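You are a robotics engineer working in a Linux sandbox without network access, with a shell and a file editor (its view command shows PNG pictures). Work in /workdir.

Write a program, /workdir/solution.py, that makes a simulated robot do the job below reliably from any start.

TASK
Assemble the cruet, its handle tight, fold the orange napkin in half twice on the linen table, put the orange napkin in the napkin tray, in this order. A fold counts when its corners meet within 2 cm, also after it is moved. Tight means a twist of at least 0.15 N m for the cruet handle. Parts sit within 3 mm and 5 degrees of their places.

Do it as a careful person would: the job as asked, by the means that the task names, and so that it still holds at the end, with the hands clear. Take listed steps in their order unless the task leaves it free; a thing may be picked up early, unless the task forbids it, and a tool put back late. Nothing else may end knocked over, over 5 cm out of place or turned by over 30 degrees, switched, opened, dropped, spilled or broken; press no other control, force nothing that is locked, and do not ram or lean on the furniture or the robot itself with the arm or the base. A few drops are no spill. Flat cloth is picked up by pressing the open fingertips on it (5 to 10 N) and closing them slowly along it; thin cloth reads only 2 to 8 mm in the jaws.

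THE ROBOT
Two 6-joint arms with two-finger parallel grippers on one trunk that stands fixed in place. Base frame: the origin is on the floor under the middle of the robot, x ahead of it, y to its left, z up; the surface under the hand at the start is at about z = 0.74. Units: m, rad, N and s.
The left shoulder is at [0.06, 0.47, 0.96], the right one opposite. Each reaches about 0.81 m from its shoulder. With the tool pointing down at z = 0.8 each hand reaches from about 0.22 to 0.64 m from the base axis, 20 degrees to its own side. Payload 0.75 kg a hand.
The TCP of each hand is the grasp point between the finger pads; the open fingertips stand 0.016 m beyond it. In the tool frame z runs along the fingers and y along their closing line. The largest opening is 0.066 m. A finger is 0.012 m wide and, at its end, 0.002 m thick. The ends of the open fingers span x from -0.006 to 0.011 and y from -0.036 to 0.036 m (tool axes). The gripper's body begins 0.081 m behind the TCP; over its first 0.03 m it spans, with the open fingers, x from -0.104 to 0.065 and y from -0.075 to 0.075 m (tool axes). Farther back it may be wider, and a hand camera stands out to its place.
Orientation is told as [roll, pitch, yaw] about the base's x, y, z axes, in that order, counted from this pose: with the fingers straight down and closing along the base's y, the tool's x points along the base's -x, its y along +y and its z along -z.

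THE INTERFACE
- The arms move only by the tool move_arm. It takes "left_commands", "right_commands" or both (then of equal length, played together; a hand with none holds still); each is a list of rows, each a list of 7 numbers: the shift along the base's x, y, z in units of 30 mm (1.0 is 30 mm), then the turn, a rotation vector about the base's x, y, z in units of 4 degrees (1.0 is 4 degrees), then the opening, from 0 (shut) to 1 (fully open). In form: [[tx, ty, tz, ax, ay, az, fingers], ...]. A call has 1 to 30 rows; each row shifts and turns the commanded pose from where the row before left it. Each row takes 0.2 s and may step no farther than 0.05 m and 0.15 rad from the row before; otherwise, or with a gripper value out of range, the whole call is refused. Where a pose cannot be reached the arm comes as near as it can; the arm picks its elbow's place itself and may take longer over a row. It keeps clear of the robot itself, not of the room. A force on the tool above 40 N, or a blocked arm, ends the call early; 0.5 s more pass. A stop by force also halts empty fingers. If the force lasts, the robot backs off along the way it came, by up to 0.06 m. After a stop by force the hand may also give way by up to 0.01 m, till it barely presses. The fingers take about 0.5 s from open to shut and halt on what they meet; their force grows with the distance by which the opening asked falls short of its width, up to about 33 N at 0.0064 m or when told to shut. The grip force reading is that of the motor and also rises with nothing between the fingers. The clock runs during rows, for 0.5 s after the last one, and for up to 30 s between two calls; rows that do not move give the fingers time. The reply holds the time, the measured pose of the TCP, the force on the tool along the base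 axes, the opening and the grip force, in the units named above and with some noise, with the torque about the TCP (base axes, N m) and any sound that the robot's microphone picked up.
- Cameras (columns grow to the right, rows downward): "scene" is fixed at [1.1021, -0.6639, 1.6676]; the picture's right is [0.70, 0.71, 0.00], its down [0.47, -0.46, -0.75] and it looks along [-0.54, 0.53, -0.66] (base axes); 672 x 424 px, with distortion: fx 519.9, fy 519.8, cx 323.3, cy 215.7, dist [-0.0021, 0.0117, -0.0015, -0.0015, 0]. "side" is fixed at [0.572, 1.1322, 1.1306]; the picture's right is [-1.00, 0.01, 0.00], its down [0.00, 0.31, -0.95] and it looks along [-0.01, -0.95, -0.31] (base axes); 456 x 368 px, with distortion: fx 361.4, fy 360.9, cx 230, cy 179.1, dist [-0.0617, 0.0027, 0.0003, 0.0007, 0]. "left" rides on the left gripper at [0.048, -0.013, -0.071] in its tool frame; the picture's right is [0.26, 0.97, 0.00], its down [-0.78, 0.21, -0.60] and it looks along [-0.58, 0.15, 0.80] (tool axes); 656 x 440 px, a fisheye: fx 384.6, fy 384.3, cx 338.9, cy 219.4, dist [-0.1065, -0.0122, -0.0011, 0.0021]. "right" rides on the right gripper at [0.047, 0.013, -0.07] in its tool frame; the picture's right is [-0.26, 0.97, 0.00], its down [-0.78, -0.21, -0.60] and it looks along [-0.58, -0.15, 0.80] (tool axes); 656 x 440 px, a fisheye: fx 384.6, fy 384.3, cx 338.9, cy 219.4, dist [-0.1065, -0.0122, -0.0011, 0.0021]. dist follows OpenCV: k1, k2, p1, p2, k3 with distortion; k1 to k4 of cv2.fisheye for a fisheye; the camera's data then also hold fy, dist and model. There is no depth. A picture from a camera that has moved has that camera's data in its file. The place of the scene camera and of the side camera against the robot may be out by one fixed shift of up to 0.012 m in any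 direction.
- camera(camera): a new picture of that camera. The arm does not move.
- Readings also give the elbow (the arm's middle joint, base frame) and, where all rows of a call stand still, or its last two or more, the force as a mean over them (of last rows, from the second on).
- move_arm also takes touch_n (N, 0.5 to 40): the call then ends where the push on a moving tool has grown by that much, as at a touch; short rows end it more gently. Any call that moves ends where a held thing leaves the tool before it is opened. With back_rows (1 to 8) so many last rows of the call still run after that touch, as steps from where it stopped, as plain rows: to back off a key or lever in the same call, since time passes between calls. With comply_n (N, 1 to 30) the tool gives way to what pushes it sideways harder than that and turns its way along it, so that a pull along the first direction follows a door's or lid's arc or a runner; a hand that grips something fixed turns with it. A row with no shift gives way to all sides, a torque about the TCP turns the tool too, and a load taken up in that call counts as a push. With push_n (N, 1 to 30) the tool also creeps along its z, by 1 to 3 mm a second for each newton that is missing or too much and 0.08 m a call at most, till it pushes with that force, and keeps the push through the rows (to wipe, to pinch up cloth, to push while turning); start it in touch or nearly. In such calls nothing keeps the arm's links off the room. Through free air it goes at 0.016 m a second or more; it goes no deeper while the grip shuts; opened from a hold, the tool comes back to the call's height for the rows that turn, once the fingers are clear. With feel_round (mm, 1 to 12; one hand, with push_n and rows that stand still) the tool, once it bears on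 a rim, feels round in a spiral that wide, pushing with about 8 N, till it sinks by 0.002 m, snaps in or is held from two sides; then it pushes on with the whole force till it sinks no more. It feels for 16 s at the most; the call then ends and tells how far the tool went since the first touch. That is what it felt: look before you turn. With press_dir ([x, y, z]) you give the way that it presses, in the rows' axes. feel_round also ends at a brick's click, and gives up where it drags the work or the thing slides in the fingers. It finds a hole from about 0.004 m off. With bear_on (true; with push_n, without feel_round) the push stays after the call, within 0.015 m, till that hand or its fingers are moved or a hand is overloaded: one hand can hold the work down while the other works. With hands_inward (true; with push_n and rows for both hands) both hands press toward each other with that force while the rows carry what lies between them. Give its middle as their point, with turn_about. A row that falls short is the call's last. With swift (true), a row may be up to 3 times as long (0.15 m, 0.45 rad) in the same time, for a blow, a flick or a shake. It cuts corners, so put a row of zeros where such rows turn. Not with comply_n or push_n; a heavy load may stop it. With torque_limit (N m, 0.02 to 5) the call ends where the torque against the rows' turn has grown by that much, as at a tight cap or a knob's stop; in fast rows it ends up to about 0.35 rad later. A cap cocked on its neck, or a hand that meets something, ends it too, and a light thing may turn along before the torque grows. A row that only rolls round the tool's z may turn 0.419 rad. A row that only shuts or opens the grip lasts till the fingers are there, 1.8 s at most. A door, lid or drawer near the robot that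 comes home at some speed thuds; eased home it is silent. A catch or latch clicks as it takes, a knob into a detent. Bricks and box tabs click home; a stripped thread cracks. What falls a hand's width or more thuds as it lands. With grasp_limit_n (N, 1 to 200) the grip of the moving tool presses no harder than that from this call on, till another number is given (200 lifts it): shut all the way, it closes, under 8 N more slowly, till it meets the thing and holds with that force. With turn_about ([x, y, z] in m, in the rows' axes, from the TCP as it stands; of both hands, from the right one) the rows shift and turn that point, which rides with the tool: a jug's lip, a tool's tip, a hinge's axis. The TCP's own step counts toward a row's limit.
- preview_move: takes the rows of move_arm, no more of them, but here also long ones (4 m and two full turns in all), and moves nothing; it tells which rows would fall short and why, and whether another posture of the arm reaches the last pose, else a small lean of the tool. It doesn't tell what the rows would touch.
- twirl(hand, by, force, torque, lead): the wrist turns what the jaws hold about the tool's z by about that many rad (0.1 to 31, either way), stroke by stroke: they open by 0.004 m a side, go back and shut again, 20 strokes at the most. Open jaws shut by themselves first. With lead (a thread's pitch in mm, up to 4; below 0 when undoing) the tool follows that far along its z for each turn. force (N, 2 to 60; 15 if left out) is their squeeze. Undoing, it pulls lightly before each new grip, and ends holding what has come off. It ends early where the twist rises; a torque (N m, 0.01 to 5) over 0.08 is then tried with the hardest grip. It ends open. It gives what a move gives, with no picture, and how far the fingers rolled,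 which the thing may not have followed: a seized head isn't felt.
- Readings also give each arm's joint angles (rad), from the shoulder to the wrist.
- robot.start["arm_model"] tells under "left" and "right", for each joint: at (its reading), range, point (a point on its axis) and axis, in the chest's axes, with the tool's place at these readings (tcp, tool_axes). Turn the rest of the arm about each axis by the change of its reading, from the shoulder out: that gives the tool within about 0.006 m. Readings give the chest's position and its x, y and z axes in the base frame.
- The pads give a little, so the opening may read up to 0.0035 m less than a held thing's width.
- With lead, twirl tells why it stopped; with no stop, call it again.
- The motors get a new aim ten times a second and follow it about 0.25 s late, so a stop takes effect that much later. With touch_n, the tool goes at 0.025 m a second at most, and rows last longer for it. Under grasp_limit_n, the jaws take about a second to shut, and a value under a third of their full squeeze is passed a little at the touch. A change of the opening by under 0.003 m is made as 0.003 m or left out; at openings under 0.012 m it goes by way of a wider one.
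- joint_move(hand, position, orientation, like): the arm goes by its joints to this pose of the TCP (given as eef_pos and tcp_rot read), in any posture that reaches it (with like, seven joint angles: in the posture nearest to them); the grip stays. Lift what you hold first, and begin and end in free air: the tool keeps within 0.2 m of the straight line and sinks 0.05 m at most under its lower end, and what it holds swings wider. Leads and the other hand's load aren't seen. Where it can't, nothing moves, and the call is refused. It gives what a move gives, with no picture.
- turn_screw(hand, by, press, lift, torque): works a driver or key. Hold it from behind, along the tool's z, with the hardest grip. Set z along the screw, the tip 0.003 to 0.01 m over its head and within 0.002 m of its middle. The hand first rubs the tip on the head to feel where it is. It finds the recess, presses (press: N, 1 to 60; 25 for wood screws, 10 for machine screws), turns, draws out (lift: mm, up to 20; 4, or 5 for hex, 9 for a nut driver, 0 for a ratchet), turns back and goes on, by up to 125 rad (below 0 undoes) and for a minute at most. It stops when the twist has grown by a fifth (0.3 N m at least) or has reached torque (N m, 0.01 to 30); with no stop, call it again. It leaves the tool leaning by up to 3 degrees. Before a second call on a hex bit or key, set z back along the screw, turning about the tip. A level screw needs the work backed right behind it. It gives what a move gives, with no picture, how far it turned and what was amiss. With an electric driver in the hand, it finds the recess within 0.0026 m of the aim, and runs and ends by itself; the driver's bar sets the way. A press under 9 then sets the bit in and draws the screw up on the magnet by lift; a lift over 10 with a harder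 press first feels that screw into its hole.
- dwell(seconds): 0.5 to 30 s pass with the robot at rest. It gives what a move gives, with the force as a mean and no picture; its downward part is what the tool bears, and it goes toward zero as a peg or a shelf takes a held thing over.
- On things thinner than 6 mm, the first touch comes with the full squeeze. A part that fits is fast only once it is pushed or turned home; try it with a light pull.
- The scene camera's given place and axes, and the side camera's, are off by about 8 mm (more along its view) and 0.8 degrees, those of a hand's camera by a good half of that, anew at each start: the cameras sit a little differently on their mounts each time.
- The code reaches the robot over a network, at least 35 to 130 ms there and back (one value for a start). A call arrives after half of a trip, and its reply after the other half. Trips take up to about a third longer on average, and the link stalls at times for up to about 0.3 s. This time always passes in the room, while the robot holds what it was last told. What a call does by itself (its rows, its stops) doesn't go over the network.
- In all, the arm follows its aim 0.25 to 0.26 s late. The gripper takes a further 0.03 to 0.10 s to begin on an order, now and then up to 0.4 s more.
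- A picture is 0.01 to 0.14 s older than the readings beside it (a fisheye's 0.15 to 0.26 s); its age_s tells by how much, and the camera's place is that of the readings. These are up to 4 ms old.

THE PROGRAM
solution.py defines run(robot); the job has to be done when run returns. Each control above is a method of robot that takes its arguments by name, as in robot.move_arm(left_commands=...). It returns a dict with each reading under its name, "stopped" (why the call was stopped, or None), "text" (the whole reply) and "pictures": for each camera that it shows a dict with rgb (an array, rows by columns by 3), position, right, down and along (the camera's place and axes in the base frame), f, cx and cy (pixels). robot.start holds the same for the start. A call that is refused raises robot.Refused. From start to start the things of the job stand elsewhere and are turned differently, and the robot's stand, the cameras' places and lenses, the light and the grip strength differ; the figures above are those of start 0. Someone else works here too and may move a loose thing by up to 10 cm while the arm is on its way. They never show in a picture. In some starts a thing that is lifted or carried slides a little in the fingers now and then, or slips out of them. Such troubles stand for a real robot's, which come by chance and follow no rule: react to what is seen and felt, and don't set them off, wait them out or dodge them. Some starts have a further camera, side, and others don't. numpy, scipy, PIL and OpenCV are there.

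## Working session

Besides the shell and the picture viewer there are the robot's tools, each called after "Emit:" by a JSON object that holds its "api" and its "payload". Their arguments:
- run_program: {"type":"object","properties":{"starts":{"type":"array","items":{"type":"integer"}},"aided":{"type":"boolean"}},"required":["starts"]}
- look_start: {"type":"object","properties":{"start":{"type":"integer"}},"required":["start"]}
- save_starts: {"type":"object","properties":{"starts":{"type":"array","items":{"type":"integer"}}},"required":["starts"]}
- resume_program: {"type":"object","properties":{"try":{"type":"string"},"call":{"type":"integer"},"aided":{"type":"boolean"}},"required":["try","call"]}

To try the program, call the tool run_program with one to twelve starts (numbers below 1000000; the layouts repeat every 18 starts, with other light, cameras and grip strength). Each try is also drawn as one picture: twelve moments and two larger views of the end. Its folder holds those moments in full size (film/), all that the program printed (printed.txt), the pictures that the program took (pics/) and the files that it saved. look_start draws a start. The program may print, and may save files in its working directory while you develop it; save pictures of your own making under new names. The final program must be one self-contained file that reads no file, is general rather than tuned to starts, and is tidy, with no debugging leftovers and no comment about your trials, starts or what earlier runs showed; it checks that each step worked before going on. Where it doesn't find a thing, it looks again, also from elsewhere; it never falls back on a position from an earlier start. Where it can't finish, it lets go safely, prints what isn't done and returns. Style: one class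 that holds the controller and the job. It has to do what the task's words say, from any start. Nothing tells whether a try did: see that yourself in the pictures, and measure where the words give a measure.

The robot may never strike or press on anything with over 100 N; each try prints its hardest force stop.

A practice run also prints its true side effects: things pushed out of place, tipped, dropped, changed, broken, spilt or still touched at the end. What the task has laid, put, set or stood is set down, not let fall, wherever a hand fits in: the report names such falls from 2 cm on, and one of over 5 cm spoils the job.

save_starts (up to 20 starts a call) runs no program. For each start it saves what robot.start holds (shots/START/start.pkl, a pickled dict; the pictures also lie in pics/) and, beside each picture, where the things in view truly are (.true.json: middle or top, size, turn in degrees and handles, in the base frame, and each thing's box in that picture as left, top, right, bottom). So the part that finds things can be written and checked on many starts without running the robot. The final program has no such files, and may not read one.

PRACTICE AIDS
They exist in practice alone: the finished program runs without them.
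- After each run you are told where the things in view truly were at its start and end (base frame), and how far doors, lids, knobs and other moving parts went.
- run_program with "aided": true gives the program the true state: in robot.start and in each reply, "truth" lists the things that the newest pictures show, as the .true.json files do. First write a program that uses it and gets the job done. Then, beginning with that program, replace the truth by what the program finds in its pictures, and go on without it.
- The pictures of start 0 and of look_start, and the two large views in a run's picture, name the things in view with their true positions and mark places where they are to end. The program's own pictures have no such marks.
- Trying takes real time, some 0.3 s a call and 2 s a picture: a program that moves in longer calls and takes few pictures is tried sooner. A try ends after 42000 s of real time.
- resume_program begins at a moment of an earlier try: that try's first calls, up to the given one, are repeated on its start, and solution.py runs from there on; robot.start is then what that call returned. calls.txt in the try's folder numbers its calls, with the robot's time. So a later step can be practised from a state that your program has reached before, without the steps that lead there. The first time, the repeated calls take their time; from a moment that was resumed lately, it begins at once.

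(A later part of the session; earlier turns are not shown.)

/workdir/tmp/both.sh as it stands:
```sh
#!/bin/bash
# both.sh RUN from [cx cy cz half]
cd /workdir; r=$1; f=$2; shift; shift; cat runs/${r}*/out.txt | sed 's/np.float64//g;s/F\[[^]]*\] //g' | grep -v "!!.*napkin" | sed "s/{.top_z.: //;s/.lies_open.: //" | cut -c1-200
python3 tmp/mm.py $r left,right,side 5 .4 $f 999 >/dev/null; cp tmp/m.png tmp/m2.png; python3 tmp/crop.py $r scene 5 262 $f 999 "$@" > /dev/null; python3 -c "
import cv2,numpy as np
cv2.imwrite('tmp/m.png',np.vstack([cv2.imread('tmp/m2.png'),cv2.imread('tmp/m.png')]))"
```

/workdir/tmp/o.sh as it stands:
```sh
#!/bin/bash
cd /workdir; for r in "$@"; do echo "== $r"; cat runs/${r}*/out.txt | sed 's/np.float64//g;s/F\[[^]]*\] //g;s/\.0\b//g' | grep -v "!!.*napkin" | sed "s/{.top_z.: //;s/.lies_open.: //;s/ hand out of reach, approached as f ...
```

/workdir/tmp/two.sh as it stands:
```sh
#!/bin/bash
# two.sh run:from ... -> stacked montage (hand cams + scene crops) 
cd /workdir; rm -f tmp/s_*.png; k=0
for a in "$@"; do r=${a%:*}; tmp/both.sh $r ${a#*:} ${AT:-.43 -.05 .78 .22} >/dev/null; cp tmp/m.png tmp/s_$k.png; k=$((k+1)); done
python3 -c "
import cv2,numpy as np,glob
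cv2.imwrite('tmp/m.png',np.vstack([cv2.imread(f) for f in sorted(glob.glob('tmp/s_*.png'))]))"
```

```bash
cd /workdir; tmp/o.sh 047 048; AT=".43 .14 .8 .3" tmp/two.sh 047_start0:105 048_start0:105
```

```text
== 047
outline [[274,50],[344,-110],[502,-36],[416,126]]
  pressed l[-1,37,-1] stall [0,0,5] 10.7
  pinch True l seen[0,0] shut[-2,44] w0.0026 F7.72
[117] shut [[354,-123,7],[360,-115,1],[366,-114,1],[356,-89,24]] gaps 03,12,01,32,02,13 [38,6,12,35,16,35] top 29 0.24 w [26,498]
SAVED held call 117
[120]  [[354,-124,7],[361,-116,1],[367,-115,1],[357,-89,24]] gaps 03,12,01,32,02,13 [39,6,12,36,17,36] top 44 0.23 w [26,498]
[123]  [[338,-4,6],[347,-2,1],[352,-4,1],[360,23,23]] gaps 03,12,01,32,02,13 [39,5,10,36,15,36] top 51 0.23 w [26,498]
[126]  [[354,93,6],[362,96,1],[368,94,1],[374,122,23]] gaps 03,12,01,32,02,13 [39,6,10,36,15,36] top 105 0.18 w [26,498]
[130]  [[354,154,5],[364,158,1],[369,156,1],[375,161,26]] gaps 03,12,01,32,02,13 [31,5,11,26,16,27] top 95 0.21 w [26,498]
[133]  [[350,220,11],[362,215,6],[369,213,6],[371,240,25]] gaps 03,12,01,32,02,13 [32,7,14,33,21,33] top 44 0.25 w [26,498]
[138]  [[350,220,11],[362,215,6],[369,213,6],[371,240,25]] gaps 03,12,01,32,02,13 [32,7,14,33,21,33] top 28 0.26 w [502,498]
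== 048
  pressed l[29,40,1] stall [0,-1,4] 6.6
  pinch True l seen[10,-9] shut[23,31] w0.0029 F6.27
[118] shut [[374,-84,31],[377,-99,14],[365,-108,1],[370,-72,15]] gaps 03,12,01,32,02,13 [20,20,23,39,39,28] top 31 0.24 w [29,498]
SAVED held call 118
[121]  [[375,-87,79],[377,-102,62],[362,-127,1],[371,-75,63]] gaps 03,12,01,32,02,13 [20,68,23,81,89,28] top 79 0.24 w [29,498]
[124]  [[399,-11,312],[402,-28,297],[288,-85,32],[396,-1,295]] gaps 03,12,01,32,02,13 [20,294,23,296,310,28] top 312 0.15 w [29,498]
[128]  [[528,394,299],[524,379,282],[389,377,17],[530,405,283]] gaps 03,12,01,32,02,13 [20,297,23,302,315,27] top 299 0.14 w [29,498]
[131]  [[519,384,229],[514,369,212],[377,379,6],[521,395,214]] gaps 03,12,01,32,02,13 [19,248,23,253,264,27] top 229 0.18 w [29,498]
[134]  [[448,315,138],[443,300,121],[368,374,6],[450,326,123]] gaps 03,12,01,32,02,13 [19,156,23,151,165,27] top 138 0.22 w [29,498]
[137]  [[391,261,55],[387,245,37],[345,352,6],[393,272,39]] gaps 03,12,01,32,02,13 [20,119,24,99,113,28] top 55 0.24 w [29,498]
[142]  [[364,244,24],[361,240,6],[345,352,6],[380,267,26]] gaps 03,12,01,32,02,13 [28,113,19,94,111,39] top 44 0.26 w [506,498]
```

View /workdir/tmp/m.png

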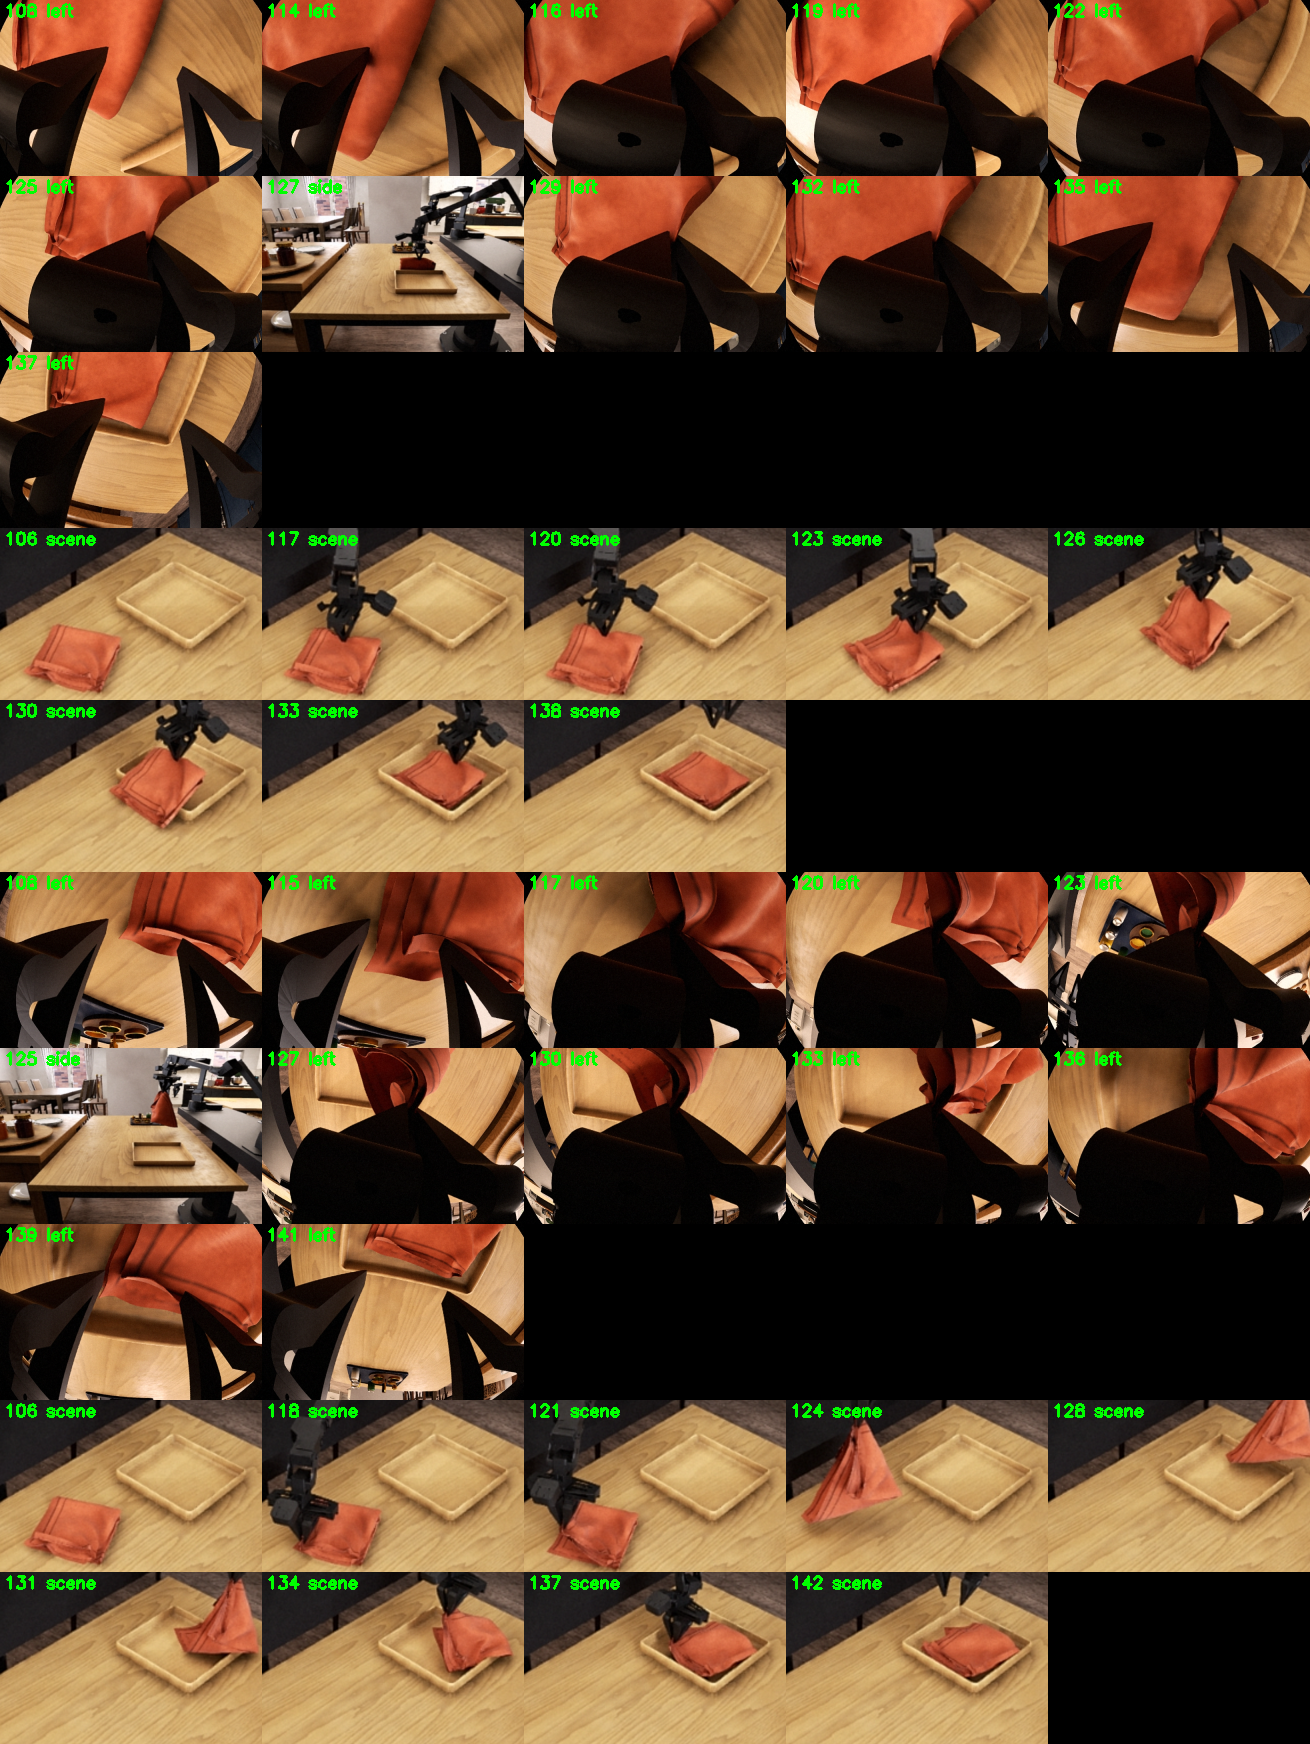

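```bash
cd /workdir
cat dev/n2.py; echo ------; cat src/70_napkin.py; echo -----; cat src/60_napkin_see.py; cat solution.py
```

```text
"""napkin experiments on top of the vision pinch"""
from tr import *
import os
del Exp.tips
def variant():
    n=int(open('/workdir/tmp/variant').read()); open('/workdir/tmp/variant','w').write(str(n+1)); return n
def i(v): return str(np.round(np.array(v)*1e3).astype(int).tolist()).replace(', ',',')
class N2(Trace):
    def __init__(j,robot,state=None):
        super().__init__(robot,state)
        for h in HANDS: j.arms[h].ranges=np.array([[-3.054,3.054],[-1.815,1.2217],[.035,3.107],[-3.054,3.054],[-1.83,2.199],[-3.054,3.054]])
    def C(j,l=''):
        j.robot.camera(camera='scene'); t=j.robot.true('orange napkin'); C=np.array(t['own_corners'])
        print(f'[{j.robot.n}]',l,i(C-UP*.74),'gaps 03,12,01,32,02,13',i([norm(C[a]-C[b]) for a,b in((0,3),(1,2),(0,1),(3,2),(0,2),(1,3))]),'top',i(t['top_z']-.74),t['lies_open'],'w',i([j.width(h)*10 for h in HANDS]))
        return C*[1,1,0]+UP*CLOTH_Z
    def press(j,h,pose):
        r=super().press(h,pose); j.pics(h); b=j.B[h]; t=j.tips(h)
        print('  pressed',h[0]+i([(t-b.corner)@b.along,(t-b.corner)@b.inward+PINCH/2,t[2]-TABLE_Z]),'stall',i(j.pose(h)[0]-r[0]),j.upward_force(h)); return r
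    def pinch(j,B):
        c={h:b.corner for h,b in B.items()}; j.B=B; r=super().pinch(B)
        print('  pinch',r,*[h[0]+(' no corner' if b.corner is None else ' seen'+i((b.corner-c[h])[:2])+' shut'+i([(j.tips(h)-b.corner)@b.along,(j.tips(h)-b.corner)@b.inward])+f' w{j.width(h)} F{j.upward_force(h)}') for h,b in B.items()]); return r
    def grip(j,across,inset=.018):
        j.stand_back(); n=j.find_napkin(.6); K=n.corners; v=bearing(n.yaw); u=np.cross(v,UP); j.u,j.v,j.across=u,v,across; print('outline',i(K[:,:2]))
        if across: B=dict(right=Record(corner=K[0],inward=u,along=v,inset=inset,depth=BITE,tool=pointing_down(n.yaw,.15)),left=Record(corner=K[3],inward=u,along=-v,inset=inset,depth=BITE,tool=pointing_down(n.yaw,-.3)))
        else: B=dict(right=Record(corner=K[0],inward=v,along=u,inset=inset,depth=BITE,tool=pointing_down(heading(-u),.1)),left=Record(corner=K[3],inward=-v,along=u,inset=inset-.006,depth=.032,tool=pointing_down(heading(u),.5)))
        assert j.pinch(B); j.R={h:j.pose(h)[1] for h in HANDS}
        j.move({h:j.tips_at(h,j.tips(h)+UP*.05+u*.01,j.R[h]) for h in HANDS},step=.012); j.pics(*HANDS); j.C('lift'); j.d=(j.tips('left')-j.tips('right'))@v/2*v; j.save('held')
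    def at(j,c,z,b,back=.6):
        g={}
        for h in HANDS:
            l0=np.arcsin(j.R[h][:,2]@j.u); g[h]=j.tips_at(h,at_height(c+SIDE[h]*j.d,TABLE_Z+z),turn(j.v*b*(l0+back))@j.R[h],j.v)
        return g
    def flip(j,zr=.04,short=.03,top=.215):
        u,v=j.u,j.v; c=(j.tips('left')+j.tips('right'))/2; at=j.at
        j.move(at(c,.12,0),at(c-u*.025,top,.3),step=.015); C=j.C('top')
        j.e=e=u*((C[2]+C[1])@u/2-short)+v*(C[2]@v+(.018 if j.across else BITE))+j.d
        j.move(*[at(e-u*k,z,b) for k,z,b in((.1,.15,.6),(.045,max(.1,zr),1))],step=.015); j.save('over')
        j.move(at(e,zr,1),step=.015); j.finish(e,1)
    def finish(j,e,b):
        print('  leans',[round(np.arcsin(j.pose(h)[1][:,2]@j.u),2) for h in HANDS],*[i(j.tips(h)-UP*.74) for h in HANDS]); j.pics(*HANDS); j.C('down')
        j.set_opening(HANDS,.06); j.move(j.at(e,.11,0),step=.02); j.pics(*HANDS); j.stand_back(); j.C('fold2'); j.save('fold2')
    def slay(j,zr=.02,path=((.02,.3),(.06,.255),(.18,.165)),hang=.36):
        u,v=j.u,j.v; c=(j.tips('left')+j.tips('right'))/2; at=j.at
        j.move(at(c+u*.02,.12,0),at(c+u*.02,hang,0),step=.015); C=j.C('hang'); j.pics('side'); j.save('hang')
        for x,z in path: j.move(at(c+u*x,z,0),step=.015); C=j.C('lay')
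        e=u*((C[2]+C[1])@u/2+(BITE if j.across else .018))+v*(C[2]@v+(.018 if j.across else BITE))+j.d
        j.move(*[at(e+u*b,z,0) for b,z in((.09,.13),(.045,.09),(0,zr))],step=.015); j.finish(e,0)
    def sweep(j,z=.012,b=0,far=.075,short=.0):
        e=j.e-j.u*short; u=j.u
        j.move(j.at(e-u*.01,.04,b),j.at(e,z+.004,b),step=.012); j.pics(*HANDS); j.C('down')
        j.set_opening(HANDS,.05); j.pics(*HANDS); j.C('open')
        j.move(j.at(e+u*.04,z,b),step=.008); j.pics(*HANDS); print('  tips',*[i(j.tips(h)-UP*.74) for h in HANDS]); j.C('half')
        j.move(j.at(e+u*far,z,b),step=.008); j.pics(*HANDS); j.C('swept')
        j.move(j.at(e+u*far,.06,0),j.at(e+u*.02,.11,0),step=.02); j.pics(*HANDS); j.stand_back(); j.C('fold2'); j.save('fold2')
    def flatten(j):
        j.stand_back(); n=j.find_napkin(.6); K=n.corners; v=bearing(n.yaw); u=np.cross(v,UP)
        B={h:Record(corner=K[k],inward=v,along=u*SIDE[h],inset=.024,depth=.056,tool=pointing_down(heading(u*SIDE[h]))) for k,h in enumerate(HANDS)}; j.B=B
        for h in HANDS: j.arms[h].opening=PINCH
        j.move(*[{h:j.bite_pose(h,B[h],z) for h in HANDS} for z in(.13,.05)],step=.035); j.pics(*HANDS)
        j.move({h:j.bite_pose(h,B[h],-.002) for h in HANDS},step=.01); j.pics(*HANDS); print('F',[j.upward_force(h) for h in HANDS])
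        j.move({h:j.bite_pose(h,B[h],.1) for h in HANDS},step=.02); j.C('flat'); j.save('flat')
    def spine(j):
        h='left'; n=j.find_napkin(.6); K=n.corners; v=bearing(n.yaw); u=np.cross(v,UP); print('outline',i(K[:,:2]))
        B=Record(corner=(K[0]+K[3])/2,inward=u,along=v,inset=0,depth=.036,tool=pointing_down(n.yaw))
        import job; cc=job.cloth_corner; job.cloth_corner=lambda view,near,*a:near
        assert j.pinch({h:B}); job.cloth_corner=cc; j.pics(h); j.C('shut'); j.save('held'); p=j.tips(h)
        def go(x,y,z,yaw): j.move({h:j.tips_at(h,np.array([x,y,TABLE_Z+z]),pointing_down(yaw))},step=.012); j.pics(h); j.C()
        go(p[0],p[1],.02,n.yaw); go(.445,.13,.03,0); go(.445,.2,.085,0); j.pics('side'); go(.445,.29,.075,0); go(.445,.37,.02,0)
        j.set_opening([h],.05); j.pics(h); go(.445,.35,.15,0)
    def stack(j):
        h='left'; n=j.find_napkin(.6); K=n.corners; v=bearing(n.yaw); u=np.cross(v,UP)
        B=Record(corner=K[1],inward=v,along=-u,inset=.03,depth=.04,tool=pointing_down(heading(u)))
        assert j.pinch({h:B}); j.pics(h); j.C('shut'); j.save('held'); p=j.tips(h); R=j.pose(h)[1]; d=unit(v-u)
        def go(p,z,yaw=0): j.move({h:j.tips_at(h,at_height(p,TABLE_Z+z),turn(UP*yaw)@R)},step=.015); j.pics(h); j.C()
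        go(p,.05); go(p+d*.08,.28); j.pics('side'); c=np.array([.445,.32,0]); e=unit(np.array([1.,1,0])); y=-n.yaw
        go(c+e*.11,.27,y); go(c+e*.1,.2,y); go(c-e*.0,.11,y); go(c-e*.08,.025,y)
        j.set_opening([h],.05); j.pics(h); go(c-e*.05,.15,y)
------

    # ---- The napkin ----

    def stand_back(self):
        self.move({hand: self.tips_at(hand, np.array([0.3, 0.3 * SIDE[hand], TABLE_Z + 0.23]),
                                      pointing_down(-0.7 * SIDE[hand])) for hand in HANDS}, step=0.04)

    def bite_pose(self, hand, bite, height):
        """The pose with one finger over the cloth beside a corner and the other, a little lower, just off its edge."""
        spot = bite.corner + bite.inset * bite.along + (bite.depth - PINCH / 2) * bite.inward
        return self.tips_at(hand, at_height(spot, TABLE_Z + height), turn(0.035 * np.cross(bite.inward, UP)) @ bite.tool)

    def press(self, hand, pose):
        """Go down from a pose until the fingertips press with about 8 N; returns the pose that they are kept from."""
        self.settle(hand, pose, TIPS, 0.0015)
        place, tool = self.pose(hand)
        depth = 0.012
        for _ in range(4):
            self.lower(hand, depth, step=0.004)
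            place = place - depth * UP
            depth = 0.0045 - (self.pose(hand)[0] - place)[2]
            if depth < 0.0008:
                break
        return place, tool

    def pinch(self, bites):
        """Press each hand's fingertips down at a corner and close them, so that they scoop up the edge."""
        for hand in bites:
            self.arms[hand].opening = PINCH
        above = {hand: self.bite_pose(hand, bite, 0.0) for hand, bite in bites.items()}
        self.move(*[{hand: (place + rise * UP - 0.04 * tool[:, 2], tool) for hand, (place, tool) in above.items()}
                    for rise in (0.09, 0.015)], step=0.035)
        for hand, bite in bites.items():
            bite.corner = cloth_corner(self.look(hand), bite.corner, [bite.inward, bite.along], 0.04)
            if bite.corner is None:
                return False
        self.move({hand: self.bite_pose(hand, bite, 0.014) for hand, bite in bites.items()}, step=0.015)
        pressing = {hand: self.press(hand, self.bite_pose(hand, bite, 0.01)) for hand, bite in bites.items()}
        self.follow({hand: between((place, tool), (place + PINCH / 2 * bites[hand].inward, tool), 6)
                     for hand, (place, tool) in pressing.items()}, rest=2, openings=np.linspace(PINCH, 0, 7)[1:])
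        return all(0.0012 < self.width(hand) < 0.015 for hand in bites)
-----
    # ---- Seeing the napkin ----

    def napkin_outline(self, views, facing=0.0):
        """Area and corners (near left, near right, far right, far left) of the cloth in these views, or None."""
        grid = level_grid(np.array([0.5, 0.05, CLOTH_Z]), 0.45, 0.002)
        votes = sum(cloth_votes(view, grid) / norm(grid - view.place) ** 3 for view in views)
        points = grid[largest_patch(votes > 0) > 0]
        if len(points) < 2000:
            return None
        yaw = np.radians(cv2.minAreaRect(np.float32(points[:, :2] * 1000))[2])
        yaw = facing + (yaw - facing + np.pi / 4) % (np.pi / 2) - np.pi / 4
        diagonals = np.array([[-1, 1, 0], [-1, -1, 0], [1, -1, 0], [1, 1, 0]]) @ turn(UP * yaw).T
        return Record(area=len(points) * 0.002 ** 2, corners=points[(points @ diagonals.T).argmax(0)], points=points,
                      yaw=yaw)

    def find_napkin(self, facing=0.0):
        napkin = self.napkin_outline([self.look("scene")], facing)
        if not napkin:
            raise Unfinished("the napkin is not to be seen")
        return napkin

import sys; sys.path[:0]=['/workdir/dev']
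from n2 import *
def run(robot):
    j=N2(robot,'045_start0/fold2'); j.stack() if variant() else j.spine()
```

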